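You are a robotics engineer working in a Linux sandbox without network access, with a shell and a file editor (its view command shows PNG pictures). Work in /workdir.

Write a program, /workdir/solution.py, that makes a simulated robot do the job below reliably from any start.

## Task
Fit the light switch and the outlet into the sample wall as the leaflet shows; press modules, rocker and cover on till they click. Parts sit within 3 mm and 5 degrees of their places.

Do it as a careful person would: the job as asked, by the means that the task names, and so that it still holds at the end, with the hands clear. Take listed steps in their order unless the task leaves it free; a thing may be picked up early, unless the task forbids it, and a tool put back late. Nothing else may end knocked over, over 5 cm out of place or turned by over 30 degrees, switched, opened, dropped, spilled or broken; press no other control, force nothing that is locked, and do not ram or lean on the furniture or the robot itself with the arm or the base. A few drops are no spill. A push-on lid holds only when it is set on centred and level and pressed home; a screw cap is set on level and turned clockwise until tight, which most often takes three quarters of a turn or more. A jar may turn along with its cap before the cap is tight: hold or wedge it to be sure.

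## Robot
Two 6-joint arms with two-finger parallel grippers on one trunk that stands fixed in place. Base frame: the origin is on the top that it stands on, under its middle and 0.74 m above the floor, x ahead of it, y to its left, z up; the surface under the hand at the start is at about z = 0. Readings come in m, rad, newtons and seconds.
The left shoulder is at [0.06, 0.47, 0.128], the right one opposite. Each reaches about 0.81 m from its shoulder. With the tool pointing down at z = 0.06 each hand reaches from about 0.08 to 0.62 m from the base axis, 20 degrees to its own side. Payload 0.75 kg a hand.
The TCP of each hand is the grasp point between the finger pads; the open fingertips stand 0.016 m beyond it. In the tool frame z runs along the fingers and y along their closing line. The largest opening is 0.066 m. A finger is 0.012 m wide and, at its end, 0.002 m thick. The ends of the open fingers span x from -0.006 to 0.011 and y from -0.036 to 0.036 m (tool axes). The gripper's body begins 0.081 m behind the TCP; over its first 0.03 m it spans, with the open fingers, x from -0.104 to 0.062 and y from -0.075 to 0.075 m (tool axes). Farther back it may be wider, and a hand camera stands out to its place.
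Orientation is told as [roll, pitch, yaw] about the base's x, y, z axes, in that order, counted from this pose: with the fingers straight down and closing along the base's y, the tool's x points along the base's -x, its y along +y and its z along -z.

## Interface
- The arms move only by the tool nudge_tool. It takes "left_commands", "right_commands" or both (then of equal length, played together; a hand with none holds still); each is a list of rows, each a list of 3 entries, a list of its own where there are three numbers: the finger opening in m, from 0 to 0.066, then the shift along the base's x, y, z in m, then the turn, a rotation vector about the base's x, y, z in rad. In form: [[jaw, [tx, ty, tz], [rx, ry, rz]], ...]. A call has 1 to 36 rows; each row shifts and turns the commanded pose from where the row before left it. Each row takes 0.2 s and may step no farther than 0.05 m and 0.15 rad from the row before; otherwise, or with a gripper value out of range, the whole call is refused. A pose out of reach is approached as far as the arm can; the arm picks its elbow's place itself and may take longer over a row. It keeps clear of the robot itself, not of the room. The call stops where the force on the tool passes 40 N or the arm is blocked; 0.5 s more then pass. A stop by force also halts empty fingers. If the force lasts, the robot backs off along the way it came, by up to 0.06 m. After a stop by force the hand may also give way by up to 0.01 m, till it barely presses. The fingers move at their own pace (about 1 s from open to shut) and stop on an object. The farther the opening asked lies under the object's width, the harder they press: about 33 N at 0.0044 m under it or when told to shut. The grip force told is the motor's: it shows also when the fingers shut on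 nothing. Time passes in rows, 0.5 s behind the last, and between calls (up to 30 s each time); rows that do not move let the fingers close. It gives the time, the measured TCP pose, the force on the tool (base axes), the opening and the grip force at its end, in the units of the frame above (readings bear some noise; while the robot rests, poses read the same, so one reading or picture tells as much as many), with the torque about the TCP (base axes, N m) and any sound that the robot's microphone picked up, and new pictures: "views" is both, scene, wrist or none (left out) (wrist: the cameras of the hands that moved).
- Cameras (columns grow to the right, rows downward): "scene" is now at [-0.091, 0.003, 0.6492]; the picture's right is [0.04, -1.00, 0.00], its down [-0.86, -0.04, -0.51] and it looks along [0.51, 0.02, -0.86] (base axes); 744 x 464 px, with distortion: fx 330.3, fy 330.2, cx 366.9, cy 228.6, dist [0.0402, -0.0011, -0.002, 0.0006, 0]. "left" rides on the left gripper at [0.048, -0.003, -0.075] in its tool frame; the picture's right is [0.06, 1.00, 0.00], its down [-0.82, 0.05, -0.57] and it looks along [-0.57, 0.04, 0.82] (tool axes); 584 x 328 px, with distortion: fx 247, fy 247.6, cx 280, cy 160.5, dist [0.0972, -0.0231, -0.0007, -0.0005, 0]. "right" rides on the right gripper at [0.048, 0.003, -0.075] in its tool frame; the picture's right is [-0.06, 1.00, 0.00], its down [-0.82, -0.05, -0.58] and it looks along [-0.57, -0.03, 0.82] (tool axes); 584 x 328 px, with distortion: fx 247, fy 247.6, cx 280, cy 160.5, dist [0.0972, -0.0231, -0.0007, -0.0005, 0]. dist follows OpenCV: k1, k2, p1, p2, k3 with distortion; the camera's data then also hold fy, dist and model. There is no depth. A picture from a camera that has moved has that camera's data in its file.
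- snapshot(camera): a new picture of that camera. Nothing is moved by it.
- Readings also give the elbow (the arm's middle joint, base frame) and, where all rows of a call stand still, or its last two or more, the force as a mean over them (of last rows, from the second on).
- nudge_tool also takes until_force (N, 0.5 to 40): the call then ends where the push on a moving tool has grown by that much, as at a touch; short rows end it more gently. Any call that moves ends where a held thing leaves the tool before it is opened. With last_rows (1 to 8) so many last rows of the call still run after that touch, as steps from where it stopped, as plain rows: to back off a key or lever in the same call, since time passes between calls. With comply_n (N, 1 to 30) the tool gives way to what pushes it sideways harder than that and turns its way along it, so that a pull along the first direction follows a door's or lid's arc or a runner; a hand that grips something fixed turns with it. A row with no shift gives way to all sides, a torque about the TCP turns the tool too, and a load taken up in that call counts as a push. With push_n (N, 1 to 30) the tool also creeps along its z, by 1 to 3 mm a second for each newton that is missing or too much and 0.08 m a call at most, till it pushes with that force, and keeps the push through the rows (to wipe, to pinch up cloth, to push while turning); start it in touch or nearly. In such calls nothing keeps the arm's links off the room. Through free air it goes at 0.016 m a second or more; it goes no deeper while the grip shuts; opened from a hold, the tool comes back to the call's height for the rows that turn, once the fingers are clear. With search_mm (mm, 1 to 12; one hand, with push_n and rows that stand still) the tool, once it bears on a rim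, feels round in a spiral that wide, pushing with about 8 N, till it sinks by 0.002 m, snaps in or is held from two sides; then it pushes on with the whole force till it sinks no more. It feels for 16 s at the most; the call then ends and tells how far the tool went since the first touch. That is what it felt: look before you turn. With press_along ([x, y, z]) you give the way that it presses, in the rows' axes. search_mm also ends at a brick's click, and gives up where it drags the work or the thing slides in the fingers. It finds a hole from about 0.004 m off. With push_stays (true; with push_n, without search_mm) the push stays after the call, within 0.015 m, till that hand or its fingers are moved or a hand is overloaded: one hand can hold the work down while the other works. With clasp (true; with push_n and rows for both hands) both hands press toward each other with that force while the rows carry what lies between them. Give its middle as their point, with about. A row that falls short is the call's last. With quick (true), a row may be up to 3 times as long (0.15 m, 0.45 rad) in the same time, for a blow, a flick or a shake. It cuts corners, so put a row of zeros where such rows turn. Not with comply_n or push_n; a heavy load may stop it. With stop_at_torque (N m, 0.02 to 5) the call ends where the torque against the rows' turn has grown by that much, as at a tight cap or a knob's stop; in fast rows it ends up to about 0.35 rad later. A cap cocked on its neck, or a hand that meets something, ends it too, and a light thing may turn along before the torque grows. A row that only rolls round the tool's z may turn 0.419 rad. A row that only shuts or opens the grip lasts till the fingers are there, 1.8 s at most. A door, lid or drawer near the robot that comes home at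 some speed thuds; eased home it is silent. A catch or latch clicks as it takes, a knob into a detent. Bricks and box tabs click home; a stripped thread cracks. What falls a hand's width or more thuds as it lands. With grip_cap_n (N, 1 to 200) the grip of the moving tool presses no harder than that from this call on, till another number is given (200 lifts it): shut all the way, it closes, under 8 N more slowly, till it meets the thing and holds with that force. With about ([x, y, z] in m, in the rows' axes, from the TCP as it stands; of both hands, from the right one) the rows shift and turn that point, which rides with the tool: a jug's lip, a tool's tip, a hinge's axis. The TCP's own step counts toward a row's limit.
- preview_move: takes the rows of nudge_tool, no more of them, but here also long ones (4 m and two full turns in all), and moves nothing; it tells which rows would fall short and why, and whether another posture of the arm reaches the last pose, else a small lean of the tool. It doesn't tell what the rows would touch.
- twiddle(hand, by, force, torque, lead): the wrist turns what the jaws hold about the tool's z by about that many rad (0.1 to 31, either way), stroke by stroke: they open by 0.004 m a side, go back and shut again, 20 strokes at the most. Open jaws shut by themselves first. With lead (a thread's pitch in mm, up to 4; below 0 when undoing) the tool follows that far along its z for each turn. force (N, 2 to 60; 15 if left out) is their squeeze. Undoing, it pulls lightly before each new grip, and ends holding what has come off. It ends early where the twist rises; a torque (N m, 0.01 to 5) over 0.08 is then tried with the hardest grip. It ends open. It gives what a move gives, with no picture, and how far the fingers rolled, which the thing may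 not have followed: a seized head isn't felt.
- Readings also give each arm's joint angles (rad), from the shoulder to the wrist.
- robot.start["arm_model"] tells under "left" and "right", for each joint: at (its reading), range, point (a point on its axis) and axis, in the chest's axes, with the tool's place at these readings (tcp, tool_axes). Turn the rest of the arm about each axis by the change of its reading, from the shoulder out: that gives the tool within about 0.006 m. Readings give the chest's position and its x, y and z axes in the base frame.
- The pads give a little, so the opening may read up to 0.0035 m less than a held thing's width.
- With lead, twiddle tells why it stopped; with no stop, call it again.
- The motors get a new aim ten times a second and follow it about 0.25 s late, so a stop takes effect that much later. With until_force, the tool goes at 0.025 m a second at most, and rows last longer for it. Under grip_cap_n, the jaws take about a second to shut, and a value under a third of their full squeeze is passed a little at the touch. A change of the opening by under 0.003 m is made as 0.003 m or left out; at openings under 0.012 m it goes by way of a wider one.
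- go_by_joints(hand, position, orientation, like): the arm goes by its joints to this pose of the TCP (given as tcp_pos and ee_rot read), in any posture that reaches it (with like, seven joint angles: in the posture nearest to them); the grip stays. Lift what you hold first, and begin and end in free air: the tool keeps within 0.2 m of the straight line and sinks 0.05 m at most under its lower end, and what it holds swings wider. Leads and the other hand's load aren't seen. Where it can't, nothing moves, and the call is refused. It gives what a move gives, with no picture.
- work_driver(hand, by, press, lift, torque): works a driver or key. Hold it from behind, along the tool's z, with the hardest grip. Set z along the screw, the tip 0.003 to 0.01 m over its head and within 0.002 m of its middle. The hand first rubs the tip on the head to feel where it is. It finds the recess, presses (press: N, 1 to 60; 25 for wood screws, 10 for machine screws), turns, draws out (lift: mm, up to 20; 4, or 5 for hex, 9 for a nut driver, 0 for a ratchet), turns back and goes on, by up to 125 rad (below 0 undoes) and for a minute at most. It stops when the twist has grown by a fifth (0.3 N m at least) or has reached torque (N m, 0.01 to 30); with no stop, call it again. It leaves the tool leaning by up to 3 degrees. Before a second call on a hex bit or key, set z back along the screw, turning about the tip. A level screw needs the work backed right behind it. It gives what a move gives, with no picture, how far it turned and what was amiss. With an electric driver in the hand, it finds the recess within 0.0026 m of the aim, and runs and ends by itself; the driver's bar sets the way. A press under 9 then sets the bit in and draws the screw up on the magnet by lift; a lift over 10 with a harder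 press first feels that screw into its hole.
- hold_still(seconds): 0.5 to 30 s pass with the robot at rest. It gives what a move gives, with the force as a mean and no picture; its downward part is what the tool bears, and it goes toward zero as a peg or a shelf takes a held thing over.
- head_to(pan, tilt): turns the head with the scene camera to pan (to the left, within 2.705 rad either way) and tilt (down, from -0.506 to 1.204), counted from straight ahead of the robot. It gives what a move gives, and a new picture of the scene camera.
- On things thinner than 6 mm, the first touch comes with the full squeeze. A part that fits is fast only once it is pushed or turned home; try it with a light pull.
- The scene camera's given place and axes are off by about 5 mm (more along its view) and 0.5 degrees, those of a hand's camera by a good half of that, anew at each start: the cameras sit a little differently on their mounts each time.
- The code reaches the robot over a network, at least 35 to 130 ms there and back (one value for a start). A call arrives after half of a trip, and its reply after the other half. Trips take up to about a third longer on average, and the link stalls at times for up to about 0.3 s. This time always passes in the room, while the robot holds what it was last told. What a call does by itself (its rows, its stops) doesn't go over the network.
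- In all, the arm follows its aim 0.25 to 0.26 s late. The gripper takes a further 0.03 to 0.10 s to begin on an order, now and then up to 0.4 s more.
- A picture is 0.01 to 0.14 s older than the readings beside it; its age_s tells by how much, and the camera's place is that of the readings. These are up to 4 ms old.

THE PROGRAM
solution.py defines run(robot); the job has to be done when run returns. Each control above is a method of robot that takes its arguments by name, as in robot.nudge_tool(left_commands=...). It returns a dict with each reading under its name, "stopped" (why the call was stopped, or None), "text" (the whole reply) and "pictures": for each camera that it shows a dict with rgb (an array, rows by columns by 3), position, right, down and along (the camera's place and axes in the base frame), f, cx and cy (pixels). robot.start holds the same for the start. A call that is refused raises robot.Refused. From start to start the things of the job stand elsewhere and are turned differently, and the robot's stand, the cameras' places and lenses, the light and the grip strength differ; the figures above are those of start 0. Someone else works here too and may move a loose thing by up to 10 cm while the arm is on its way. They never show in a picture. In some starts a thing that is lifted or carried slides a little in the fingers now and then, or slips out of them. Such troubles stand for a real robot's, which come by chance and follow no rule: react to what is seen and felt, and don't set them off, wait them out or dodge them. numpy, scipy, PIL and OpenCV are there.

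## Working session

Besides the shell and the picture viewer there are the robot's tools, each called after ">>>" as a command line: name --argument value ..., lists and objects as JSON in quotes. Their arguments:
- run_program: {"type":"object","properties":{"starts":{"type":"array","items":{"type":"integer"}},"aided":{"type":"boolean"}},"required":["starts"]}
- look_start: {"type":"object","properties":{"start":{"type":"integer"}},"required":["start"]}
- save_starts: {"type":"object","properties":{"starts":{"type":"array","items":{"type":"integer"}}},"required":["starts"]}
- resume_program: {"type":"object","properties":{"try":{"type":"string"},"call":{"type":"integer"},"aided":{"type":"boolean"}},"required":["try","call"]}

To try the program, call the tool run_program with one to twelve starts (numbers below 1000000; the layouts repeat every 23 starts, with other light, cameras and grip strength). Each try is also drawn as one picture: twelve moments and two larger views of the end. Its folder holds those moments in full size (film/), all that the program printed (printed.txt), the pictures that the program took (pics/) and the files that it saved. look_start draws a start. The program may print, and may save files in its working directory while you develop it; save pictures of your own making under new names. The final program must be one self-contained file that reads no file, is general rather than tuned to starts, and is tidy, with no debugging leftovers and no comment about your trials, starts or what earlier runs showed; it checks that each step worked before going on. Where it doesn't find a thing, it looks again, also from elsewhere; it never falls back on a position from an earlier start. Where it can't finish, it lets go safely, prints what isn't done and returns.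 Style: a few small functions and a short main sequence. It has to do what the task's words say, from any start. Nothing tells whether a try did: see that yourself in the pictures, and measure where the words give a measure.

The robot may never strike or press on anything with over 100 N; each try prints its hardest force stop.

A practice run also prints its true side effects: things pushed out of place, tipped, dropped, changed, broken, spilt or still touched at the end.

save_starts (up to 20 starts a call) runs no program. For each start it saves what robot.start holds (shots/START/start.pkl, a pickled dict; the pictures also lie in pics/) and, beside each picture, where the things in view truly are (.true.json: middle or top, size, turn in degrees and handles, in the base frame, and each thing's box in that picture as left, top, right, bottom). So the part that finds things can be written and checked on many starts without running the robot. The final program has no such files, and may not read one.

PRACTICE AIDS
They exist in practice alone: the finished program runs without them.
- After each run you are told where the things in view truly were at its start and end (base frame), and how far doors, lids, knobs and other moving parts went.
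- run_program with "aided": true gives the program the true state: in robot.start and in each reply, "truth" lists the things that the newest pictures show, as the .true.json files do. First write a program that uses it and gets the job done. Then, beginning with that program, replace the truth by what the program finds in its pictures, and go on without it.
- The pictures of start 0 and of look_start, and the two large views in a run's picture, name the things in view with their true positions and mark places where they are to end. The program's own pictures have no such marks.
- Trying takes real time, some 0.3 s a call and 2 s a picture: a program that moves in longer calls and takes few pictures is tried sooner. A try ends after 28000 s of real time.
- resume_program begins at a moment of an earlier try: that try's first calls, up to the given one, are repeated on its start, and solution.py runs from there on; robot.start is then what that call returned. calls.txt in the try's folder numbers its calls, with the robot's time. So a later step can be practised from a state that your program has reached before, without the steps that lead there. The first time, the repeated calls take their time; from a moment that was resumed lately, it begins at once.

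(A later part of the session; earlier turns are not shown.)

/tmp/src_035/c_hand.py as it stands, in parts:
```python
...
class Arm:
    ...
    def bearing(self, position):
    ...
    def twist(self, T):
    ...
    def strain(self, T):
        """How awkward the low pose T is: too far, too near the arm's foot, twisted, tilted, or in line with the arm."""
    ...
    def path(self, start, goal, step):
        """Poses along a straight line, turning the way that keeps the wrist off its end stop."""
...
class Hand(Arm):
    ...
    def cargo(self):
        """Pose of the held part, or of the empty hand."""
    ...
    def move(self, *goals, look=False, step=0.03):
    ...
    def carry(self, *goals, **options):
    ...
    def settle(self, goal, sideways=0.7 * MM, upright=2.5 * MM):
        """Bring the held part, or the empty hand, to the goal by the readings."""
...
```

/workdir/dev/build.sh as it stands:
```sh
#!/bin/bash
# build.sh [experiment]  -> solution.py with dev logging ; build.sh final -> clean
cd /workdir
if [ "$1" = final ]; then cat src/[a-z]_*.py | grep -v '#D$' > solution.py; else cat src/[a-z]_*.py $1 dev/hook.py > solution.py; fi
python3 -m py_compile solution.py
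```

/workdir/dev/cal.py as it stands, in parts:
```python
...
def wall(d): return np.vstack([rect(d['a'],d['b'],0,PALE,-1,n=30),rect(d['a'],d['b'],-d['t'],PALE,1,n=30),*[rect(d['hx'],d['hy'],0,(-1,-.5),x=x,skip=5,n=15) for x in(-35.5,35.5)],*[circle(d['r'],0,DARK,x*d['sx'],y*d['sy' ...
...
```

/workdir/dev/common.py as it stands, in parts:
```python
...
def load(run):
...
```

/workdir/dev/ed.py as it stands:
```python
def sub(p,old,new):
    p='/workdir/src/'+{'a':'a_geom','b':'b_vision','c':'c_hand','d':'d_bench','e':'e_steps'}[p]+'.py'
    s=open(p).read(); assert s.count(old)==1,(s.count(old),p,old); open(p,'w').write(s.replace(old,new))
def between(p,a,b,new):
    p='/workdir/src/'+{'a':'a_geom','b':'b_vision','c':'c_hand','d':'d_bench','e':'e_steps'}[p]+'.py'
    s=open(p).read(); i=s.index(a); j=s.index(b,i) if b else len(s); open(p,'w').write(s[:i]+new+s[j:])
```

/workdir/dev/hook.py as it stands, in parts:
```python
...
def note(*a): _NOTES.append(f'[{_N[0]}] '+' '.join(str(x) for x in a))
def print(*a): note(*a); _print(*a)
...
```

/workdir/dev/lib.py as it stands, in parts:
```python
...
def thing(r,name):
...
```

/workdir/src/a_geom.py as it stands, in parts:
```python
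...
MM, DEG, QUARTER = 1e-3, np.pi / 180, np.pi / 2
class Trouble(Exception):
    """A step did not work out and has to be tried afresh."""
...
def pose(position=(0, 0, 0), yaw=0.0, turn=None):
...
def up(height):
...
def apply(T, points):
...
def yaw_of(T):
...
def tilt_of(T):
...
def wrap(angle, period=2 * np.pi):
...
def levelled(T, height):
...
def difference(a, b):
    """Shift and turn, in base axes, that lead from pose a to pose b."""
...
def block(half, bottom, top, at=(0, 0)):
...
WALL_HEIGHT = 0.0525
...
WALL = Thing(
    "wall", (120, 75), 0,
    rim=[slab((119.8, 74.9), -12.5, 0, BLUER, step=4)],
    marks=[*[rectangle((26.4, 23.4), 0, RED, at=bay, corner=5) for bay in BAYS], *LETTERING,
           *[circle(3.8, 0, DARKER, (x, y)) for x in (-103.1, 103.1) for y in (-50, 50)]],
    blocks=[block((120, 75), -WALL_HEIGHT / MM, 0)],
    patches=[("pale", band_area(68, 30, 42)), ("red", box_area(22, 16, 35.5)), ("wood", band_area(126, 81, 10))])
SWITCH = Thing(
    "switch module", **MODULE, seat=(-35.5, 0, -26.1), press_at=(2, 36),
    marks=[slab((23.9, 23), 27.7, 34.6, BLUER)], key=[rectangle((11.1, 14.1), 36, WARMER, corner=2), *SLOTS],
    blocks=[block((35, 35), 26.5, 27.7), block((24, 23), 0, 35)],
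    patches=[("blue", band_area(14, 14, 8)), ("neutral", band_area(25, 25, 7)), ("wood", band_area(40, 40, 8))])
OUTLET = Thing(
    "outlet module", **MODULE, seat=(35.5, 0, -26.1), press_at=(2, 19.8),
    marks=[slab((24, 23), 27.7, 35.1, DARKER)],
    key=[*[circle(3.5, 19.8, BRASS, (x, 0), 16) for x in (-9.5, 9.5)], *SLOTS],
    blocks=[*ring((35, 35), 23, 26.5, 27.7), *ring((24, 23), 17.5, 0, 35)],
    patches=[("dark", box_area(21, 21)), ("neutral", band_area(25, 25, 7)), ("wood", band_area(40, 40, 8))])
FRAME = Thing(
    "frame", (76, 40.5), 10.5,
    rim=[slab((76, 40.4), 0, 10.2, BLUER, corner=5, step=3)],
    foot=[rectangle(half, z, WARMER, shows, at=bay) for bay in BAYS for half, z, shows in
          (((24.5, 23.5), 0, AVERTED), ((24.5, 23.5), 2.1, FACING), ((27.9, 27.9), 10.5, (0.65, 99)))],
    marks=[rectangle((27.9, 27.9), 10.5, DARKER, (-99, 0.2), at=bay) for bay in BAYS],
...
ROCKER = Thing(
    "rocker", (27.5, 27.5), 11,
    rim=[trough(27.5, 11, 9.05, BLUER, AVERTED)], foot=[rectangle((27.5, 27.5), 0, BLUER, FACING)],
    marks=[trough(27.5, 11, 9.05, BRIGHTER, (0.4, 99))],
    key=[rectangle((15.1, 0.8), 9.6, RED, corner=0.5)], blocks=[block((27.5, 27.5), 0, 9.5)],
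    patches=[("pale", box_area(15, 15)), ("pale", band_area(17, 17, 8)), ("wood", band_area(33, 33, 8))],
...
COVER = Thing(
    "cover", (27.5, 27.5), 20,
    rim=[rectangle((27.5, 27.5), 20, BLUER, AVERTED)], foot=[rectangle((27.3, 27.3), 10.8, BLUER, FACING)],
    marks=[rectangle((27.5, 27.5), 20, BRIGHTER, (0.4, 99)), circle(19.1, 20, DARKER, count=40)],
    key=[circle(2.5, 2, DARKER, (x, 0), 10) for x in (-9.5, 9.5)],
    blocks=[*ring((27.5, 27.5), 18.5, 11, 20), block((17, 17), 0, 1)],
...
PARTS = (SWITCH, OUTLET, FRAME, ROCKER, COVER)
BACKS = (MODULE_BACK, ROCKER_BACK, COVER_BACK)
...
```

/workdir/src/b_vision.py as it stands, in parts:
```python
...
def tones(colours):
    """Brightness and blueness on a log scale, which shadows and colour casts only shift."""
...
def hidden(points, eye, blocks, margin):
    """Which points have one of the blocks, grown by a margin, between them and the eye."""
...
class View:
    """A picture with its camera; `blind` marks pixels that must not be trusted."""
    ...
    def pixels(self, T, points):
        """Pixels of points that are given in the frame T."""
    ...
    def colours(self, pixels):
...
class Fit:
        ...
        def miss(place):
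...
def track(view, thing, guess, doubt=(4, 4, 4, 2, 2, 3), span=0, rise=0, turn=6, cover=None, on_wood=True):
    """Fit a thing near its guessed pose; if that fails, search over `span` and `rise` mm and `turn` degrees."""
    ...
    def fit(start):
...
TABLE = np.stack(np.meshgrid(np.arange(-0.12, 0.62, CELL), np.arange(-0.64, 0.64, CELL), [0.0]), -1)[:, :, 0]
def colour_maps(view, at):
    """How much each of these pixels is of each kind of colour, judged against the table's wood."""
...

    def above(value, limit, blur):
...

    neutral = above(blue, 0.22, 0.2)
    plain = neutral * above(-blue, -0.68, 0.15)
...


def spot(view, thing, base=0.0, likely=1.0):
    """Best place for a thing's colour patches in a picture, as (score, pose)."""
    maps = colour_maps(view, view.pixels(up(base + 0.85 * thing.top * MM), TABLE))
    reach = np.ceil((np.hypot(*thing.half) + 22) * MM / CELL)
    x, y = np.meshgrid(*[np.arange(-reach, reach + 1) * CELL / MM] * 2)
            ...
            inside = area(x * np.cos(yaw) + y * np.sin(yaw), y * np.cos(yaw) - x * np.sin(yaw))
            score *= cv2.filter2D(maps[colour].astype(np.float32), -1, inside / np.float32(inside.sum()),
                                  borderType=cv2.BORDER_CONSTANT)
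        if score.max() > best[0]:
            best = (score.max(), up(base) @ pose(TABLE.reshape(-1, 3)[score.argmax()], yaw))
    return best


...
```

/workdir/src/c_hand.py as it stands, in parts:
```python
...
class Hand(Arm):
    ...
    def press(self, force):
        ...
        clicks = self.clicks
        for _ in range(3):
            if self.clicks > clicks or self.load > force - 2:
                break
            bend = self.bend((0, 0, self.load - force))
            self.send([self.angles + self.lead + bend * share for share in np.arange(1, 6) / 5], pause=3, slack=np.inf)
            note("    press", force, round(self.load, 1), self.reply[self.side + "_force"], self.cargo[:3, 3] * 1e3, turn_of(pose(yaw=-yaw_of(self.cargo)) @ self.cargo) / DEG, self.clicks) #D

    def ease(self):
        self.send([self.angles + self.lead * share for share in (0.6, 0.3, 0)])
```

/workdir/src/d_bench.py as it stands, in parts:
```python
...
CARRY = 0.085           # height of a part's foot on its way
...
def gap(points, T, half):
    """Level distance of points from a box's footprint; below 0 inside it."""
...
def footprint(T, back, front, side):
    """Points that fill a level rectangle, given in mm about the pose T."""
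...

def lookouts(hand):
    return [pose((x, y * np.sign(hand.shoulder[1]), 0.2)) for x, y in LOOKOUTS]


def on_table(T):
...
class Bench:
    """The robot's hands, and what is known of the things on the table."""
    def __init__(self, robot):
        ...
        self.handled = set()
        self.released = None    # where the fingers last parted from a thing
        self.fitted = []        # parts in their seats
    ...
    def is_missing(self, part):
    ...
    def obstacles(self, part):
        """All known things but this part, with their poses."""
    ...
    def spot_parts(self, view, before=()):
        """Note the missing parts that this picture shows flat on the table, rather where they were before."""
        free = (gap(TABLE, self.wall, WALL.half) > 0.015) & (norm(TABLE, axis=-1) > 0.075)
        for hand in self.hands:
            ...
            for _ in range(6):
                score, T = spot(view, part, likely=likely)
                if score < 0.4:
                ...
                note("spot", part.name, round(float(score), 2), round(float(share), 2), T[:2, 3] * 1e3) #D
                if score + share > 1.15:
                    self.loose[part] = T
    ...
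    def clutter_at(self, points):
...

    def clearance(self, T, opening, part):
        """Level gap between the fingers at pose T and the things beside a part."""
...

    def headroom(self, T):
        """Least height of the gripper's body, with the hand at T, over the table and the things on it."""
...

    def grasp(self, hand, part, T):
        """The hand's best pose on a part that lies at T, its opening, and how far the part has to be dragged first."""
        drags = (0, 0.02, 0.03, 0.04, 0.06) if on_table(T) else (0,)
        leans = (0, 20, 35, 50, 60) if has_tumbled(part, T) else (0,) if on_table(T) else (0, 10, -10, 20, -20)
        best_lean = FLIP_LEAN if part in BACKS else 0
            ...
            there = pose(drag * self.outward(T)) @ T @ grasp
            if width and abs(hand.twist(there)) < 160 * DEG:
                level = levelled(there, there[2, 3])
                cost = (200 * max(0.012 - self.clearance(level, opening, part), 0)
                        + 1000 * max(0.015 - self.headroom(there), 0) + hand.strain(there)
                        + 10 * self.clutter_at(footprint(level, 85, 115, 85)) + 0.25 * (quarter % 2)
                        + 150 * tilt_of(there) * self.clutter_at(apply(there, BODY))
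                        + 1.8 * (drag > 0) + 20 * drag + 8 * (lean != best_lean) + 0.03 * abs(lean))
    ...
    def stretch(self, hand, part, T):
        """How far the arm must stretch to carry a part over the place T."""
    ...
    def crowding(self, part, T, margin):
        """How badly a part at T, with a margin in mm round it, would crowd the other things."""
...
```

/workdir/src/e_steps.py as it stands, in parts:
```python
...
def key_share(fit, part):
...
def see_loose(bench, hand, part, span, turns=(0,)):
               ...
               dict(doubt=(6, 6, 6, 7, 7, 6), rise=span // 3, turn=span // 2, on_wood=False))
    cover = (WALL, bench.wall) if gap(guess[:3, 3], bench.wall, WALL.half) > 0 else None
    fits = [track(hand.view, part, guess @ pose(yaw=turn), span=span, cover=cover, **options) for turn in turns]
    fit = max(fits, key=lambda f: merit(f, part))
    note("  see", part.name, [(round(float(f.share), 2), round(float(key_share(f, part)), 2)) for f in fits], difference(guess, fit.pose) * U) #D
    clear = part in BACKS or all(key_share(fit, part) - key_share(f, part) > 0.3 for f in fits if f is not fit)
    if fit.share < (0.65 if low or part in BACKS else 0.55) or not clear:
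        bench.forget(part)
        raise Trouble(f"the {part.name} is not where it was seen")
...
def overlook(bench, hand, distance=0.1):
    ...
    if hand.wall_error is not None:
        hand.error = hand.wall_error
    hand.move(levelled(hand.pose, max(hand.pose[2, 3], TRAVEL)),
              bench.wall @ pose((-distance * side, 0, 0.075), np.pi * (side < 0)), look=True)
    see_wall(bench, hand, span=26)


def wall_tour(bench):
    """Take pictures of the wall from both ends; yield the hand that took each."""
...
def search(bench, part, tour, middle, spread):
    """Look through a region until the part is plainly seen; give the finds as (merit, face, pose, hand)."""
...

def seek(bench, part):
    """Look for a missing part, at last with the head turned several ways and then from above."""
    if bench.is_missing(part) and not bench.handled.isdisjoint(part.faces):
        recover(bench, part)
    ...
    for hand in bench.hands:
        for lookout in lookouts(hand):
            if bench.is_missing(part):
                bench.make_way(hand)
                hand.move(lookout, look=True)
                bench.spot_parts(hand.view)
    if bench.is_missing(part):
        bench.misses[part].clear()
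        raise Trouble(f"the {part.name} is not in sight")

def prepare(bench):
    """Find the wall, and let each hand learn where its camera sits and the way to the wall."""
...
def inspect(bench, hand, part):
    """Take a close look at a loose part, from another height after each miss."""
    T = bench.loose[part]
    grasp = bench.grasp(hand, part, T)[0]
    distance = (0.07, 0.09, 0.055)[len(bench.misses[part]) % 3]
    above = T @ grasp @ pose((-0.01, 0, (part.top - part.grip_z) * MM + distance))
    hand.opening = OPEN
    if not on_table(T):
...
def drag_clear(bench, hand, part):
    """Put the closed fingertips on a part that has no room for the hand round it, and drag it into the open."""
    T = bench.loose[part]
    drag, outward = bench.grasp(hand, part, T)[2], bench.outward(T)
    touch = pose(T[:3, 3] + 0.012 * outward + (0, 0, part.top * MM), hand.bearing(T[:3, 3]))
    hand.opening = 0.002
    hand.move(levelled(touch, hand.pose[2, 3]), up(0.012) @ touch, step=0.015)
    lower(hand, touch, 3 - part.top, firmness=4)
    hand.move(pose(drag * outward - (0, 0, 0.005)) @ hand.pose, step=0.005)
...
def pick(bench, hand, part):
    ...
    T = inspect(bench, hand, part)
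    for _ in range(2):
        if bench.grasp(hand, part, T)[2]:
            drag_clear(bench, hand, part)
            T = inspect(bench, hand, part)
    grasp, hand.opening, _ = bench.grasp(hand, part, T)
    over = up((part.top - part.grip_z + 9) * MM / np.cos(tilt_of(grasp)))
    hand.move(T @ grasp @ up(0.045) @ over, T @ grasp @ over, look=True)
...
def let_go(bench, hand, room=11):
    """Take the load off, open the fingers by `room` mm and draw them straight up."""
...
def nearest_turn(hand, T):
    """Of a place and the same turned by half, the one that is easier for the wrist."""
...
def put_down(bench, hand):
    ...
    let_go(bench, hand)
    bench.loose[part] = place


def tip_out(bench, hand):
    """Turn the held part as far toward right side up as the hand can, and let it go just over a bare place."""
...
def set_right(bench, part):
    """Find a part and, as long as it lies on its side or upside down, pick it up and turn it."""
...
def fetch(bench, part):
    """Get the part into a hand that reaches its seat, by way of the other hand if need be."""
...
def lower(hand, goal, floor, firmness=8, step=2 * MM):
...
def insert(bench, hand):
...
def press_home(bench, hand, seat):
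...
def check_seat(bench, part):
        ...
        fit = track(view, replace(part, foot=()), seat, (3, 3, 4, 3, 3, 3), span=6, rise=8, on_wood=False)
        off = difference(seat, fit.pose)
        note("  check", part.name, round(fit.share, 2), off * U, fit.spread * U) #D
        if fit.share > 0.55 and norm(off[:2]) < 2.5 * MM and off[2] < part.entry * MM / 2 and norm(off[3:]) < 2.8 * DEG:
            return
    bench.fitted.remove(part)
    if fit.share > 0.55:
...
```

```bash
cd /workdir && cp -r src /tmp/src_036 && cd dev && python3 - <<'E'
from ed import *
sub('a','''    blocks=[block((120, 75), -WALL_HEIGHT / MM, 0)],
''','''    blocks=[block((120, 75), -12.5, 0), block((64, 26), -40, 0),
            *[block((18, 75), -WALL_HEIGHT / MM, 0, (x, 0)) for x in (-102, 102)]],
''')
sub('b','''def spot(view, thing, base=0.0, likely=1.0):
    """Best place for a thing's colour patches in a picture, as (score, pose)."""
    maps = colour_maps(view, view.pixels(up(base + 0.85 * thing.top * MM), TABLE))
''','''def spot(view, thing, base=0.0, likely=1.0, wall=None):
    """Best place for a thing's colour patches in a picture, as (score, pose); what the wall hides does not count."""
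    level = up(base + 0.85 * thing.top * MM)
    maps, behind = colour_maps(view, view.pixels(level, TABLE)), np.zeros(TABLE.shape[:2], bool)
    if wall is not None:
        points = apply(inv(wall) @ level, TABLE.reshape(-1, 3))
        behind[:] = hidden(points, (inv(wall) @ view.pose)[:3, 3], WALL.blocks, 2 * MM).reshape(behind.shape)
''')
sub('b','''            score *= cv2.filter2D(maps[colour].astype(np.float32), -1, inside / np.float32(inside.sum()),
                                  borderType=cv2.BORDER_CONSTANT)
''','''            share, unseen = (cv2.filter2D(np.float32(layer), -1, inside / np.float32(inside.sum()),
                                          borderType=cv2.BORDER_CONSTANT) for layer in (maps[colour] * ~behind, behind))
            score *= share / np.maximum(1 - unseen, 0.3)
''')
sub('d','(gap(TABLE, self.wall, WALL.half) > 0.015) & (norm','(gap(TABLE, self.wall, WALL.half) > -0.025) & (norm')
sub('d','spot(view, part, likely=likely)','spot(view, part, likely=likely, wall=self.wall)')
E
cat > t23.py <<'E'
# true vs best false spot scores in the surveys of runs
from common import *
from multiprocessing import Pool
TN={'switch module':'switch module','outlet module':'outlet module','frame':'double frame','rocker':'switch rocker','cover':'outlet cover'}
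def truth(s):
    out={}
    for k in (s%23,s%23+23):
        for f in glob.glob(f'/workdir/shots/{k}/pics/*.true.json'):
            for t in json.load(open(f))['things']: out[t['name']]=np.array(t['centre'])
    return out
def one(d,n=None,parts=PARTS,over={}):
    s=int(d.split('start')[-1]); L,V=load(os.path.basename(d))
    e=next(e for e in L if e['thing']=='wall' and V[e['n']]['rgb'].shape[0]>400)
    view=View(V[n or e['n']]); wall=levelled(e['pose'],WALL_HEIGHT); tr=truth(s); out=[]
    free=(gap(TABLE,wall,WALL.half)>-0.025)&(norm(TABLE,axis=-1)>0.075)
    for y in (.47,-.47): free&=norm((TABLE-(0.06,y,0))[...,:2],axis=-1)>0.11
    for p in parts:
        c=over.get(p.name,tr.get(TN[p.name])); near=norm((TABLE-c)[...,:2],axis=-1)<0.03
        a,Ta=spot(view,p,likely=1.*(free&near),wall=wall); b,Tb=spot(view,p,likely=1.*(free&~(norm((TABLE-c)[...,:2],axis=-1)<0.06)),wall=wall)
        sh=[track(view,p,T,(6,6,1,.5,.5,6),cover=(WALL,wall)).share if T is not None else 0 for T in (Ta,Tb)]
        out.append((s,p.name,a,b,*sh,Tb[:2,3] if Tb is not None else None,Ta[:2,3]-c[:2],yaw_of(Ta)/DEG))
    return out
if __name__=='__main__':
    print(one('036_start39',35,[ROCKER],{'rocker':np.array([.226,.069,0])}))
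    ds=sorted(glob.glob('/workdir/runs/026_*')+glob.glob('/workdir/runs/03[45]_*')+glob.glob('/workdir/runs/023_*'))
    R=sum(Pool(2).map(one,ds),[])
    for p in PARTS:
        r=[x for x in R if x[1]==p.name]
        print(p.name,'true low',[(x[0],round(float(x[2]),2),round(float(x[4]),2),(x[7]*1e3).round().tolist()) for x in sorted(r,key=lambda x:x[2]+x[4])[:5]])
        print('    false high',[(x[0],round(float(x[3]),2),round(float(x[5]),2),(x[6]*1e3).round().tolist()) for x in sorted(r,key=lambda x:-x[3]-x[5]*(x[3]>.4))[:4]])
E
time python3 t23.py
```

```text
[(39, 'rocker', np.float64(0.09063221013337852), np.float64(0.5469718130312102), np.float64(0.25333333333333335), np.float64(0.39080459770114945), array([ 0.49, -0.58]), array([-0.01, -0.01]), np.float64(0.0))]
switch module true low [(22, 0.8, 0.77, [-13.0, -4.0]), (39, 0.83, 0.74, [7.0, -4.0]), (12, 0.9, 0.68, [-1.0, -5.0]), (45, 0.8, 0.78, [-8.0, 11.0]), (15, 0.88, 0.71, [-11.0, -7.0])]
    false high [(16, 0.26, 0.17, [260.0, -543.0]), (25, 0.26, 0.17, [248.0, -535.0]), (30, 0.26, 0.15, [205.0, -593.0]), (23, 0.25, 0.18, [250.0, -538.0])]
outlet module true low [(20, 0.9, 0.7, [-5.0, 5.0]), (43, 0.89, 0.73, [5.0, -0.0]), (18, 0.92, 0.76, [4.0, -2.0]), (26, 0.99, 0.72, [-11.0, 0.0]), (42, 0.99, 0.72, [5.0, 4.0])]
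    false high [(26, 0.56, 0.31, [325.0, 562.0]), (45, 0.56, 0.29, [318.0, 567.0]), (24, 0.56, 0.29, [318.0, 555.0]), (14, 0.56, 0.29, [315.0, 552.0])]
frame true low [(53, 0.93, 0.8, [-1.0, 4.0]), (7, 0.92, 0.82, [-3.0, -4.0]), (30, 0.93, 0.83, [-6.0, -6.0]), (15, 0.88, 0.92, [-8.0, -8.0]), (17, 0.95, 0.88, [-3.0, -7.0])]
    false high [(31, 0.59, 0.53, [218.0, 220.0]), (3, 0.53, 0.55, [188.0, 262.0]), (26, 0.52, 0.56, [188.0, 257.0]), (27, 0.56, 0.5, [175.0, 100.0])]
rocker true low [(10, 0.98, 0.5, [-11.0, 12.0]), (36, 1.0, 0.49, [-5.0, -1.0]), (11, 1.0, 0.51, [-2.0, 10.0]), (13, 1.0, 0.51, [5.0, -8.0]), (33, 0.99, 0.54, [-1.0, -3.0])]
    false high [(28, 0.57, 0.49, [488.0, -523.0]), (15, 0.55, 0.48, [483.0, -455.0]), (23, 0.57, 0.43, [493.0, -570.0]), (0, 0.56, 0.43, [488.0, -570.0])]
cover true low [(18, 0.98, 0.7, [10.0, -3.0]), (41, 0.98, 0.73, [10.0, -3.0]), (15, 1.0, 0.74, [-2.0, 2.0]), (38, 1.0, 0.76, [3.0, 2.0]), (34, 0.98, 0.78, [4.0, -9.0])]
    false high [(9, 0.3, 0.36, [385.0, 107.0]), (18, 0.3, 0.4, [118.0, 87.0]), (23, 0.3, 0.37, [283.0, -153.0]), (41, 0.29, 0.44, [115.0, 90.0])]
real	6m29.245s
user	9m40.940s
sys	0m2.525s
```

```bash
cd /workdir/dev && python3 - <<'E'
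from common import *
L,V=load('036_start39'); view=View(V[35])
at=view.pixels(up(0.009),TABLE); colours=view.colours(at); tone=tones(colours)
warm=(abs(tone[...,1]+.72)<.27)&(tone[...,0]>4); med=np.median(tone[warm],0); print(med)
for x in np.arange(0.18,0.27,0.01):
    print(round(x,2),[(tones(view.colours(view.pixels(up(0.009),np.array([[[x+.004,y,0]]]))))[0,0]-med).round(2).tolist() for y in (0.02,0.055,0.075,0.11)])
L,V=load('035_start53'); view=View(V[3]); at=view.pixels(up(0.009),TABLE); tone=tones(view.colours(at)); warm=(abs(tone[...,1]+.72)<.27)&(tone[...,0]>4); med=np.median(tone[warm],0)
print((tones(view.colours(view.pixels(up(0.009),np.array([[[.37,0.01,0]]]))))[0,0]-med))
E
```

```text
[ 4.69 -0.7 ]
0.18 [[-0.05000000074505806, -0.009999999776482582], [-0.07999999821186066, -0.009999999776482582], [-0.05999999865889549, -0.009999999776482582], [-0.009999999776482582, -0.029999999329447746]]
0.19 [[-0.10999999940395355, 0.009999999776482582], [-0.4000000059604645, 0.009999999776482582], [-0.4099999964237213, -0.019999999552965164], [-0.07000000029802322, -0.009999999776482582]]
0.2 [[-0.46000000834465027, -0.009999999776482582], [0.2800000011920929, 0.4699999988079071], [0.28999999165534973, 0.44999998807907104], [-0.3700000047683716, -0.05000000074505806]]
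0.21 [[-0.5199999809265137, -0.009999999776482582], [0.1599999964237213, 0.4399999976158142], [0.14000000059604645, 0.4300000071525574], [-0.46000000834465027, -0.05000000074505806]]
0.22 [[-0.6299999952316284, 0.0], [0.0, 0.4099999964237213], [0.019999999552965164, 0.4099999964237213], [-0.6600000262260437, -0.07999999821186066]]
0.23 [[-0.75, 0.019999999552965164], [-0.23000000417232513, 0.36000001430511475], [-0.20000000298023224, 0.3700000047683716], [-0.8899999856948853, -0.07000000029802322]]
0.24 [[-0.6299999952316284, 0.12999999523162842], [-0.2800000011920929, 0.4000000059604645], [-0.30000001192092896, 0.36000001430511475], [-0.7400000095367432, 0.05999999865889549]]
0.25 [[0.3400000035762787, 0.44999998807907104], [0.3199999928474426, 0.44999998807907104], [0.33000001311302185, 0.4399999976158142], [0.3100000023841858, 0.4300000071525574]]
0.26 [[0.3499999940395355, 0.4699999988079071], [0.3700000047683716, 0.47999998927116394], [0.3400000035762787, 0.47999998927116394], [0.3199999928474426, 0.47999998927116394]]
0.27 [[0.17000000178813934, 0.46000000834465027], [0.3400000035762787, 0.4699999988079071], [0.1899999976158142, 0.4699999988079071], [0.05999999865889549, 0.46000000834465027]]
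[0.53 0.49]
```

```bash
cd /workdir/dev && python3 - <<'E'
from ed import *
between('b','''    neutral = above(blue, 0.22, 0.2)''','''def spot(''','''    wood, neutral = above(-abs(blue), -0.22, 0.2), above(blue, 0.22, 0.2)
    plain = neutral * above(-blue, -0.68, 0.15)
    shade = np.minimum(cv2.GaussianBlur(bright * wood, (0, 0), 7) / (cv2.GaussianBlur(wood, (0, 0), 7) + 0.01), 0)
    return {"wood": wood, "neutral": neutral, "red": above(-blue, 0.3, 0.2), "blue": above(blue, 0.66, 0.2),
            "pale": plain * above(bright - shade, 0.1, 0.25), "grey": plain * above(-bright, -0.25, 0.2),
            "dark": above(-bright, 0.15, 0.25) * above(blue, 0.12, 0.2) * above(-blue, -0.72, 0.15),
            "plaster": plain * above(green, -0.038, 0.02)}


''')
sub('d','score + share > 1.15','score + share > 1.25')
E
sed -i "s/R=sum(Pool(2).map(one,ds),\[\])/from functools import partial; R=sum(Pool(2).map(partial(one,parts=PARTS[3:]),ds),[])/; s/    for p in PARTS:$/    for p in PARTS[3:]:/" t23.py; time python3 t23.py
```

```text
[(39, 'rocker', np.float64(0.9871782660484314), np.float64(0.5513487985009944), np.float64(0.7606837606837606), np.float64(0.39080459770114945), array([ 0.49, -0.58]), array([ 0.  , -0.01]), np.float64(84.0))]Traceback (most recent call last):
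  File "/workdir/dev/t23.py", line 26, in <module>
    from functools import partial; R=sum(Pool(2).map(partial(one,parts=PARTS[3:]),ds),[])
                                         ~~~~~~~~~~~^^^^^^^^^^^^^^^^^^^^^^^^^^^^^^^^^
    return self._map_async(func, iterable, mapstar, chunksize).get()
           ~~~~~~~~~~~~~~~~~~~~~~~~~~~~~~~~~~~~~~~~~~~~~~~~~~~~~~~^^
    raise self._value
    put(task)
    ~~~^^^^^^
    self._send_bytes(_ForkingPickler.dumps(obj))
                     ~~~~~~~~~~~~~~~~~~~~~^^^^^
    cls(buf, protocol).dump(obj)
    ~~~~~~~~~~~~~~~~~~~~~~~^^^^^
AttributeError: Can't get local object 'box_area.<locals>.<lambda>'

real	0m4.874s
user	0m3.138s
sys	0m0.578s
```

```bash
cd /workdir/dev && sed -i "s/from functools import partial; R=sum(Pool(2).map(partial(one,parts=PARTS\[3:\]),ds),\[\])/R=sum(Pool(2).map(two,ds),[])/; s/^if __name__/def two(d): return one(d,parts=PARTS[3:])\nif __name__/" t23.py; time python3 t23.py; cat exp13.py
```

```text
[(39, 'rocker', np.float64(0.9871782660484314), np.float64(0.5513487985009944), np.float64(0.7606837606837606), np.float64(0.39080459770114945), array([ 0.49, -0.58]), array([ 0.  , -0.01]), np.float64(84.0))]
rocker true low [(10, 0.98, 0.5, [-11.0, 12.0]), (36, 1.0, 0.49, [-5.0, -1.0]), (11, 1.0, 0.51, [-2.0, 10.0]), (13, 1.0, 0.51, [5.0, -8.0]), (33, 0.99, 0.54, [-1.0, -1.0])]
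    false high [(11, 0.5, 0.69, [170.0, -220.0]), (15, 0.56, 0.52, [480.0, -455.0]), (28, 0.57, 0.49, [488.0, -523.0]), (23, 0.57, 0.43, [493.0, -570.0])]
cover true low [(18, 0.99, 0.7, [7.0, -3.0]), (41, 0.98, 0.73, [10.0, -3.0]), (15, 1.0, 0.74, [-2.0, 2.0]), (38, 1.0, 0.76, [3.0, 2.0]), (34, 0.99, 0.78, [2.0, -9.0])]
    false high [(35, 0.49, 0.39, [435.0, -60.0]), (38, 0.46, 0.41, [470.0, -48.0]), (41, 0.5, 0.28, [430.0, -128.0]), (28, 0.46, 0.27, [425.0, -38.0])]
_rng=np.random.default_rng(); _CUR=[None,None]
_TN={'double frame':FRAME,'switch module':SWITCH,'outlet module':OUTLET,'switch rocker':ROCKER,'outlet cover':COVER}
_read=Hand.read
def _rd(self,reply):
    _read(self,reply)
    for t in reply.get('truth') or []:
        if _TN.get(t['name']) is _CUR[0] and _CUR[0] and not self.part:
            s=(t['centre'],t['yaw'],t['tilt'])
            if _CUR[1] is None or norm(np.subtract(s[0],_CUR[1][0]))>0.004 or abs(s[2]-_CUR[1][2])>3: _CUR[1]=s; note('   TRUTH',_CUR[0].name,s)
Hand.read=_rd
def drop(bench,part):
    set_right(bench,part)
    if part in bench.fitted: return
    hand=fetch(bench,part)
    goal=levelled(nearest_turn(hand,bench.seat(part)),CARRY)
    hand.carry(levelled(hand.cargo,CARRY)); hand.error=hand.wall_error
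    cmds=hand.plan([goal@inv(hand.held)])
    rows=hand.rows([hand.angles+hand.lead,*cmds]); p=hand.cargo[:3,3].copy()
    want=_rng.uniform(-0.005,0.035 if part is FRAME else 0.018)
    a=hand.cargo.copy()
    way=hand.path(a,goal,0.002)
    T=next((T for T in way if gap(T[:3,3],bench.wall,WALL.half)<want),goal)
    hand.carry(T); hand.settle(T,2*MM,4*MM)
    note('DROP',part.name,round(want*1e3))
    let_go(bench,hand)
def run(robot):
    bench=Bench(robot); prepare(bench)
    for part in PARTS:
        _CUR[0]=part; _CUR[1]=None
        persist(bench,drop,part)
        ok=persist(bench,fit_part,part); note('RESULT',part.name,ok,_CUR[1],bench.hands[0].reply['clock'])
        if not ok: break
    persist(bench,withdraw)
TRIES=6
real	2m4.133s
user	3m14.930s
sys	0m2.152s
```

```bash
cd /workdir/dev && python3 - <<'E'
from ed import *
sub('d','score + share > 1.25','score + share > 1.3')
sub('d','''def lookouts(hand):
''','''def clearance(T, opening, thing, place):
    """Gap between the fingers, with the hand at T, and a thing; height over it counts threefold."""
    points = apply(T, np.vstack([footprint(up(z * MM), 5 + 0.2 * z, 5 + 0.35 * z, opening / MM / 2 + 2 + 0.45 * z)
                                 for z in range(0, 66, 3)]))
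    return np.maximum(gap(points, place, thing.half), 3 * (points[:, 2] - place[2, 3] - thing.top * MM)).min()


def lookouts(hand):
''')
between('d','''    def clearance(self''','''    def headroom(''','')
sub('d','''                level = levelled(there, there[2, 3])
                cost = (200 * max(0.012 - self.clearance(level, opening, part), 0)
                        + 1000 * max(0.015 - self.headroom(there), 0) + hand.strain(there)
                        + 10 * self.clutter_at(footprint(level, 85, 115, 85)) + 0.25 * (quarter % 2)
''','''                cost = (200 * sum(max(0.011 - clearance(there, opening, *other), 0) for other in self.obstacles(part))
                        + 1000 * max(0.015 - self.headroom(there), 0) + hand.strain(there) + 0.25 * (quarter % 2)
                        + 10 * self.clutter_at(footprint(levelled(there, 0), 85, 115, 85))
''')
sub('d','''    def grasp(self, hand, part, T):
        """The hand's best pose on a part that lies at T, its opening, and how far the part has to be dragged first."""
        drags = (0, 0.02, 0.03, 0.04, 0.06) if on_table(T) else (0,)
''','''    def is_tucked(self, T):
        """Whether a part that lies at T is too far under the wall's overhang to be gripped."""
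        return on_table(T) and gap(T[:3, 3], self.wall, WALL.half) < 0.015

    def touch(self, hand, part, T):
        """Pose of the closed fingertips on top of a part, as central and as upright as the wall lets them be."""
        outward = self.outward(T)
        for offset, lean in ((0.012, 0), (0.019, 0), (0.019, 12), (0.022, 22), (0.024, 32)):
            touch = pose(T[:3, 3] + offset * outward + (0, 0, part.top * MM), turn=np.cross((0, 0, lean * DEG), outward))
            touch = touch @ pose(yaw=hand.bearing(T[:3, 3]))
            if clearance(touch, 0.002, WALL, self.wall) > 0.003:
                break
        return touch

    def grasp(self, hand, part, T, may_drag=True):
        """The hand's best pose on a part that lies at T, its opening, and how far the part has to be dragged first."""
        drags = (0, 0.02, 0.03, 0.04, 0.06)[self.is_tucked(T):] if may_drag and on_table(T) else (0,)
''')
sub('d','''        self.released = None    # where''','''        self.released = up(0)   # where''')
sub('e','''    cover = (WALL, bench.wall) if gap(guess[:3, 3], bench.wall, WALL.half) > 0 else None
''','''    cover = (WALL, bench.wall) if low or gap(guess[:3, 3], bench.wall, WALL.half) > 0 else None
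''')
sub('e','''    clear = part in BACKS or all(key_share(fit, part) - key_share(f, part) > 0.3 for f in fits if f is not fit)
    if fit.share < (0.65 if low or part in BACKS else 0.55) or not clear:
''','''    tucked = bench.is_tucked(fit.pose)
    clear = part in BACKS or all(key_share(fit, part) - key_share(f, part) > 0.3 for f in fits if f is not fit)
    if fit.share < (0.65 if low and not tucked or part in BACKS else 0.55) or not (clear or tucked):
''')
sub('e','''    grasp = bench.grasp(hand, part, T)[0]
    distance = (0.07, 0.09, 0.055)[len(bench.misses[part]) % 3]
    above = T @ grasp @ pose((-0.01, 0, (part.top - part.grip_z) * MM + distance))
''','''    grasp, _, drag = bench.grasp(hand, part, T)
    distance = (0.07, 0.09, 0.055)[len(bench.misses[part]) % 3]
    above = pose(drag / 3 * bench.outward(T)) @ T @ grasp @ pose((-0.01, 0, (part.top - part.grip_z) * MM + distance))
''')
sub('e','''    drag, outward = bench.grasp(hand, part, T)[2], bench.outward(T)
    touch = pose(T[:3, 3] + 0.012 * outward + (0, 0, part.top * MM), hand.bearing(T[:3, 3]))
    hand.opening = 0.002
    hand.move(levelled(touch, hand.pose[2, 3]), up(0.012) @ touch, step=0.015)
''','''    drag, outward, touch = bench.grasp(hand, part, T)[2], bench.outward(T), bench.touch(hand, part, T)
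    hand.opening = 0.002
    hand.move(up(hand.pose[2, 3] - touch[2, 3]) @ touch, up(0.012) @ touch, step=0.015)
    note("  touch", round(tilt_of(touch) / DEG), gap(T[:3, 3], bench.wall, WALL.half) * 1e3, hand.miss(touch) * U) #D
''')
sub('e','''    for _ in range(2):
        if bench.grasp(hand, part, T)[2]:
            drag_clear(bench, hand, part)
            T = inspect(bench, hand, part)
    grasp, hand.opening, _ = bench.grasp(hand, part, T)
''','''    for _ in range(3):
        if bench.grasp(hand, part, T)[2]:
            drag_clear(bench, hand, part)
            T = inspect(bench, hand, part)
    if bench.is_tucked(T):
        raise Trouble(f"the {part.name} does not come out from under the wall")
    grasp, hand.opening, _ = bench.grasp(hand, part, T, may_drag=False)
''')
sub('e','''    bench.loose[part] = place

''','''    bench.loose[part] = place
    bench.handled.discard(part)

''')
sub('e','''        for lookout in lookouts(hand):
            if bench.is_missing(part):
''','''        for lookout in [*side_lookouts(bench, hand), *lookouts(hand)]:
            if bench.is_missing(part):
''')
sub('e','''                hand.move(lookout, look=True)
                bench.spot_parts(hand.view)
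    if bench.is_missing(part):
        bench.misses[part].clear()
''','''                hand.error = hand.wall_error
                hand.move(lookout, look=True)
                bench.spot_parts(hand.view)
    if bench.is_missing(part):
        bench.misses[part].clear()
        bench.handled.add(part)
''')
sub('e','''def seek(bench, part):
    """Look for a missing part, at last with the head turned several ways and then from above."""
''','''def side_lookouts(bench, hand):
    """Poses from which a hand looks along the wall's long sides."""
    side = np.sign(hand.shoulder[1])
    return [bench.wall @ pose((-0.09 * side, y, 0.11), np.pi * (side < 0)) for y in (0.1, -0.1)]


def seek(bench, part):
    """Look for a missing part, at last with the head turned several ways and then from above."""
''')
between('e','''        off = difference(seat, fit.pose)
        note("  check"''','''    bench.fitted.remove(part)''','''        off, highest = difference(seat, fit.pose), apply(inv(seat) @ fit.pose, part.corners * (1, 1, 0))[:, 2].max()
        note("  check", part.name, round(fit.share, 2), off * U, round(highest * 1e3, 1), fit.spread * U) #D
        if (fit.share > 0.55 and norm(off[:2]) < 2.5 * MM and highest < (part.entry - 1) * MM
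                and tilt_of(fit.pose) < 6 * DEG and abs(off[5]) < 2.8 * DEG):
            return
''')
E
cd ..; grep -h "  check" runs/03[456]_*/notes.txt | python3 -c "
import sys,re,numpy as np
H={'switch':(35,35,26),'outlet':(35,35,26),'frame':(76,40.5,7.1),'rocker':(27.5,27.5,8.3),'cover':(27.5,27.5,7.3)}
R={}
for l in sys.stdin:
    m=re.search(r'check (\w+).*? ([\d.]+) \[(.*?)\]',l); v=np.array(m.group(3).split(),float); h=H[m.group(1)]
    R.setdefault(m.group(1),[]).append(round(float(v[2]+abs(v[3])*h[0]/57.3+abs(v[4])*h[1]/57.3),1))
for k,v in R.items(): print(k,sorted(v))
"
```

```text
frame [-0.1, 0.0, 0.1, 0.1, 0.1, 0.1, 0.1, 0.2, 0.2, 0.2, 0.2, 0.3, 0.3, 0.3, 0.4, 0.4, 0.5, 0.5, 0.5, 0.5, 0.5, 0.6, 0.6, 0.6, 0.6, 0.6, 0.6, 0.6, 0.6, 0.7, 0.7, 0.7, 0.8, 0.8, 0.8]
rocker [1.8, 1.9, 1.9, 1.9, 2.0, 2.0, 2.1, 2.1, 2.1, 2.1, 2.2, 2.2, 2.2, 2.2, 2.3, 2.3, 2.3, 2.4, 2.4, 2.5, 2.5, 2.6, 2.7, 2.7, 2.7, 2.7, 2.8, 2.8, 2.9, 3.0, 3.1, 3.1, 3.2, 3.3]
cover [0.6, 0.6, 0.6, 0.6, 0.7, 0.7, 0.7, 0.7, 0.7, 0.8, 0.9, 0.9, 0.9, 0.9, 0.9, 1.0, 1.0, 1.0, 1.1, 1.1, 1.1, 1.1, 1.1, 1.2, 1.2, 1.2, 1.3, 1.3, 1.4, 1.4, 1.6, 1.8, 1.9, 1.9, 5.5, 5.9]
switch [1.6, 1.7, 1.7]
```

```bash
cd /workdir/dev && cat > exp14.py <<'E'
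_rng=np.random.default_rng()
def tuck(bench,part,side,depth):
    set_right(bench,part)
    hand=fetch(bench,part)
    half=part.half[1]*MM if part is FRAME else part.half[0]*MM*1.15
    x=0.0 if part is FRAME else _rng.uniform(-0.03,0.03)
    place=bench.wall@pose((x,side*(0.075+half+0.014),-WALL_HEIGHT),_rng.uniform(-.15,.15))
    if part is not FRAME:
        place=min((place@pose(yaw=k*QUARTER) for k in range(4)),key=lambda S:abs(hand.twist(S@inv(hand.held)))+10*abs((S@inv(hand.held))[:3,1]@bench.wall[:3,1]))
    else: place=nearest_turn(hand,place)
    hand.carry(levelled(hand.cargo,CARRY),up(CARRY)@place,up(0.022)@place); hand.error=hand.wall_error
    hand.settle(up(0.022)@place,2*MM,4*MM)
    lower(hand,place,-15,firmness=5,step=4*MM)
    out=bench.wall[:3,1]*side
    hand.move(pose(-out*(half+0.014-0.017)+(0,0,0.002))@hand.pose,step=0.005)
    here=hand.cargo[:3,3]*(1,1,0); let_go(bench,hand,4)
    hand.move(levelled(hand.pose,0.09))
    hand.opening=0.002
    g=gap(here,bench.wall,WALL.half)
    P=lambda off,z:pose(here+out*off+(0,0,z),turn=np.cross((0,0,15*DEG),out))@pose(yaw=np.arctan2(-out[1],-out[0]) if abs(wrap(np.arctan2(-out[1],-out[0])-hand.bearing(here)))<2 else np.arctan2(out[1],out[0]))
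    z=0.004 if part.top<15 else part.top*MM-0.008 if part is COVER else 0.015
    hand.move(P(half+0.02,0.09),P(half+0.02,0.03),step=0.02); hand.settle(P(half+0.02,z),2*MM,2*MM)
    with suppress(Stopped): hand.move(P(half/(1 if part is FRAME else 1.15)+0.004-g-depth,z),step=0.005)
    hand.move(P(half+0.02,z+0.004),P(half+0.02,0.1))
    bench.handled.discard(part); note('TUCKED',part.name,side,round(depth*1e3),round(g*1e3))
def retrieve(bench,part):
    set_right(bench,part); hand=fetch(bench,part); note('GOT',part.name)
    bench.fitted.append(part); bench.fitted.remove(part)
    seat=insert(bench,hand)
    if part in (SWITCH, OUTLET): hand.carry(up(0.004) @ seat, step=0.005)
    bench.fitted.append(part)
    if part in (SWITCH, OUTLET): press_home(bench, hand, seat)
    let_go(bench, hand, part.room)
def run(robot):
    bench=Bench(robot); prepare(bench)
    for part in PARTS:
        best=None
        for side in (-1,1) if _rng.random()<0.5 or part is FRAME else (1,-1):
            T=bench.wall@pose((0,side*0.125,-WALL_HEIGHT))
            if best is None and bench.crowding(part,T,0)<2.5 and min(bench.stretch(h,part,T) for h in bench.hands)<0.57 and norm(T[:2,3])>0.15: best=side
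        if best is not None and part is not SWITCH:
            persist(bench,tuck,part,best,_rng.uniform(-0.008,0.010))
        ok=persist(bench,fit_part,part); note('RESULT',part.name,ok,bench.hands[0].reply['clock'])
        if not ok: break
    persist(bench,withdraw)
TRIES=5
E
cd .. && dev/build.sh dev/exp14.py && python3 - <<'E'
import json,glob
for s in range(23):
    import pickle
    f=f'/workdir/shots/{s}/pics/000_scene.true.json'
    print(s,[(t['name'][:8],t['centre'][:2]) for t in json.load(open(f))['things'] if 'outlet leaflet' in t['name']],end='; ')
E
```

```text
0 [('switch a', [0.566, 0.011])]; 1 [('switch a', [0.565, -0.036])]; 2 [('switch a', [0.526, 0.167])]; 3 [('switch a', [0.56, 0.031])]; 4 [('switch a', [0.544, -0.102])]; 5 [('switch a', [0.532, 0.136])]; 6 [('switch a', [0.575, 0.004])]; 7 [('switch a', [0.529, -0.058])]; 8 [('switch a', [0.553, -0.02])]; 9 [('switch a', [0.47, -0.07])]; 10 [('switch a', [0.58, -0.146])]; 11 [('switch a', [0.471, -0.033])]; 12 [('switch a', [0.519, 0.121])]; 13 [('switch a', [0.538, -0.121])]; 14 [('switch a', [0.567, 0.004])]; 15 [('switch a', [0.557, 0.126])]; 16 [('switch a', [0.555, 0.054])]; 17 [('switch a', [0.581, 0.018])]; 18 [('switch a', [0.513, 0.051])]; 19 [('switch a', [0.547, 0.082])]; 20 [('switch a', [0.55, -0.037])]; 21 [('switch a', [0.508, -0.125])]; 22 [('switch a', [0.557, -0.096])]; 
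```

>>> run_program --starts '[38,5,14]'

```text
start 38: the program crashed; ended at 32 s after 7 calls; force stops 0; side effects: none; picture: runs/037_start38/film.png
truly, at the start (base frame, m): double frame middle [0.273, 0.478, 0.005], turned -21.0 degrees; switch module middle [0.419, 0.459, 0.018], turned 163.0 degrees; outlet module middle [0.259, -0.182, 0.018], turned 87.0 degrees; switch rocker middle [0.345, -0.082, 0.005], turned -118.0 degrees; outlet cover middle [0.137, -0.15, 0.01], turned -74.0 degrees; switch and outlet leaflet middle [0.557, 0.126, 0.133], turned -94.0 degrees
truly, at the end (base frame, m): double frame middle [0.273, 0.478, 0.005], turned -21.0 degrees; switch module middle [0.419, 0.459, 0.018], turned 163.0 degrees; outlet module middle [0.259, -0.182, 0.018], turned 87.0 degrees; switch rocker middle [0.345, -0.082, 0.005], turned -118.0 degrees; outlet cover middle [0.137, -0.15, 0.01], turned -74.0 degrees; new cartridge middle [0.25, -0.44, 0.032], turned -90.0 degrees; mixer tap leaflet middle [0.559, -0.65, 0.133], turned -90.0 degrees; switch and outlet leaflet middle [0.557, 0.126, 0.133], turned -94.0 degrees
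Traceback (most recent call last):
  File "solution.py", line 1672, in run
    try: _run(robot)
         ~~~~^^^^^^^
  File "solution.py", line 1649, in run
    ok=persist(bench,fit_part,part); note('RESULT',part.name,ok,bench.hands[0].reply['clock'])
  File "solution.py", line 1587, in persist
    step(bench, *arguments)
    ~~~~^^^^^^^^^^^^^^^^^^^
  File "solution.py", line 1555, in fit_part
    place(bench, part)
    ~~~~~^^^^^^^^^^^^^
  File "solution.py", line 1500, in place
    hand = bench.worker = fetch(bench, part)
                          ~~~~~^^^^^^^^^^^^^
  File "solution.py", line 1394, in fetch
    pick(bench, hand, part)
    ~~~~^^^^^^^^^^^^^^^^^^^
  File "solution.py", line 1303, in pick
    T = inspect(bench, hand, part)
  File "solution.py", line 1263, in inspect
    grasp, _, drag = bench.grasp(hand, part, T)
                     ~~~~~~~~~~~^^^^^^^^^^^^^^^
  File "solution.py", line 1008, in grasp
    drags = (0, 0.02, 0.03, 0.04, 0.06)[self.is_tucked(T):] if may_drag and on_table(T) else (0,)
            ~~~~~~~~~~~~~~~~~~~~~~~~~~~^^^^^^^^^^^^^^^^^^^^
TypeError: slice indices must be integers or None or have an __index__ method

start 5: the program crashed; ended at 32 s after 7 calls; force stops 0; side effects: none; picture: runs/037_start5/film.png
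truly, at the start (base frame, m): double frame middle [0.287, 0.42, 0.005], turned -1.0 degrees; switch module middle [0.167, 0.042, 0.018], turned 84.0 degrees; outlet module middle [0.39, -0.223, 0.018], turned -123.0 degrees; switch rocker middle [0.101, -0.135, 0.005], turned -98.0 degrees; outlet cover middle [0.266, -0.222, 0.01], turned 87.0 degrees; switch and outlet leaflet middle [0.532, 0.136, 0.133], turned -101.0 degrees; new cartridge middle [0.25, -0.49, 0.032], turned -90.0 degrees
truly, at the end (base frame, m): double frame middle [0.287, 0.42, 0.005], turned -1.0 degrees; switch module middle [0.167, 0.042, 0.018], turned 84.0 degrees; outlet module middle [0.39, -0.223, 0.018], turned -123.0 degrees; switch rocker middle [0.101, -0.135, 0.005], turned -98.0 degrees; outlet cover middle [0.266, -0.222, 0.01], turned 87.0 degrees; new cartridge middle [0.25, -0.49, 0.032], turned -90.0 degrees; switch and outlet leaflet middle [0.532, 0.136, 0.133], turned -101.0 degrees; mixer tap leaflet middle [0.559, -0.7, 0.133], turned -90.0 degrees
Traceback (most recent call last):
  File "solution.py", line 1672, in run
    try: _run(robot)
         ~~~~^^^^^^^
  File "solution.py", line 1649, in run
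    ok=persist(bench,fit_part,part); note('RESULT',part.name,ok,bench.hands[0].reply['clock'])
  File "solution.py", line 1587, in persist
    step(bench, *arguments)
    ~~~~^^^^^^^^^^^^^^^^^^^
  File "solution.py", line 1555, in fit_part
    place(bench, part)
    ~~~~~^^^^^^^^^^^^^
  File "solution.py", line 1500, in place
    hand = bench.worker = fetch(bench, part)
                          ~~~~~^^^^^^^^^^^^^
  File "solution.py", line 1394, in fetch
    pick(bench, hand, part)
    ~~~~^^^^^^^^^^^^^^^^^^^
  File "solution.py", line 1303, in pick
    T = inspect(bench, hand, part)
  File "solution.py", line 1263, in inspect
    grasp, _, drag = bench.grasp(hand, part, T)
                     ~~~~~~~~~~~^^^^^^^^^^^^^^^
  File "solution.py", line 1008, in grasp
    drags = (0, 0.02, 0.03, 0.04, 0.06)[self.is_tucked(T):] if may_drag and on_table(T) else (0,)
            ~~~~~~~~~~~~~~~~~~~~~~~~~~~^^^^^^^^^^^^^^^^^^^^
TypeError: slice indices must be integers or None or have an __index__ method

start 14: the program crashed; ended at 32 s after 7 calls; force stops 0; side effects: none; picture: runs/037_start14/film.png
truly, at the start (base frame, m): double frame middle [0.153, 0.237, 0.005], turned -88.0 degrees; switch module middle [0.347, 0.149, 0.018], turned -114.0 degrees; outlet module middle [0.203, -0.244, 0.018], turned 34.0 degrees; switch rocker middle [0.116, -0.031, 0.005], turned 80.0 degrees; outlet cover middle [0.372, -0.371, 0.01], turned 61.0 degrees; switch and outlet leaflet middle [0.567, 0.004, 0.133], turned -90.0 degrees
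truly, at the end (base frame, m): double frame middle [0.153, 0.237, 0.005], turned -88.0 degrees; switch module middle [0.347, 0.149, 0.018], turned -114.0 degrees; outlet module middle [0.203, -0.244, 0.018], turned 34.0 degrees; switch rocker middle [0.116, -0.031, 0.005], turned 80.0 degrees; outlet cover middle [0.372, -0.371, 0.01], turned 61.0 degrees; new cartridge middle [0.25, -0.64, 0.032], turned -90.0 degrees
Traceback (most recent call last):
  File "solution.py", line 1672, in run
    try: _run(robot)
         ~~~~^^^^^^^
  File "solution.py", line 1649, in run
    ok=persist(bench,fit_part,part); note('RESULT',part.name,ok,bench.hands[0].reply['clock'])
  File "solution.py", line 1587, in persist
    step(bench, *arguments)
    ~~~~^^^^^^^^^^^^^^^^^^^
  File "solution.py", line 1555, in fit_part
    place(bench, part)
    ~~~~~^^^^^^^^^^^^^
  File "solution.py", line 1500, in place
    hand = bench.worker = fetch(bench, part)
                          ~~~~~^^^^^^^^^^^^^
  File "solution.py", line 1394, in fetch
    pick(bench, hand, part)
    ~~~~^^^^^^^^^^^^^^^^^^^
  File "solution.py", line 1303, in pick
    T = inspect(bench, hand, part)
  File "solution.py", line 1263, in inspect
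    grasp, _, drag = bench.grasp(hand, part, T)
                     ~~~~~~~~~~~^^^^^^^^^^^^^^^
  File "solution.py", line 1008, in grasp
    drags = (0, 0.02, 0.03, 0.04, 0.06)[self.is_tucked(T):] if may_drag and on_table(T) else (0,)
            ~~~~~~~~~~~~~~~~~~~~~~~~~~~^^^^^^^^^^^^^^^^^^^^
TypeError: slice indices must be integers or None or have an __index__ method
```

```bash
cd /workdir/dev && python3 - <<'E'
from ed import *
sub('d','''        drags = (0, 0.02, 0.03, 0.04, 0.06)[self.is_tucked(T):] if may_drag and on_table(T) else (0,)
''','''        drags = (0, 0.02, 0.03, 0.04, 0.06) if may_drag and on_table(T) else (0,)
''')
sub('d','''            if width and abs(hand.twist(there)) < 160 * DEG:''','''            if width and abs(hand.twist(there)) < 160 * DEG and (drag or not self.is_tucked(T)):''')
E
cd .. && dev/build.sh dev/exp14.py
```

```text
(no output)
```

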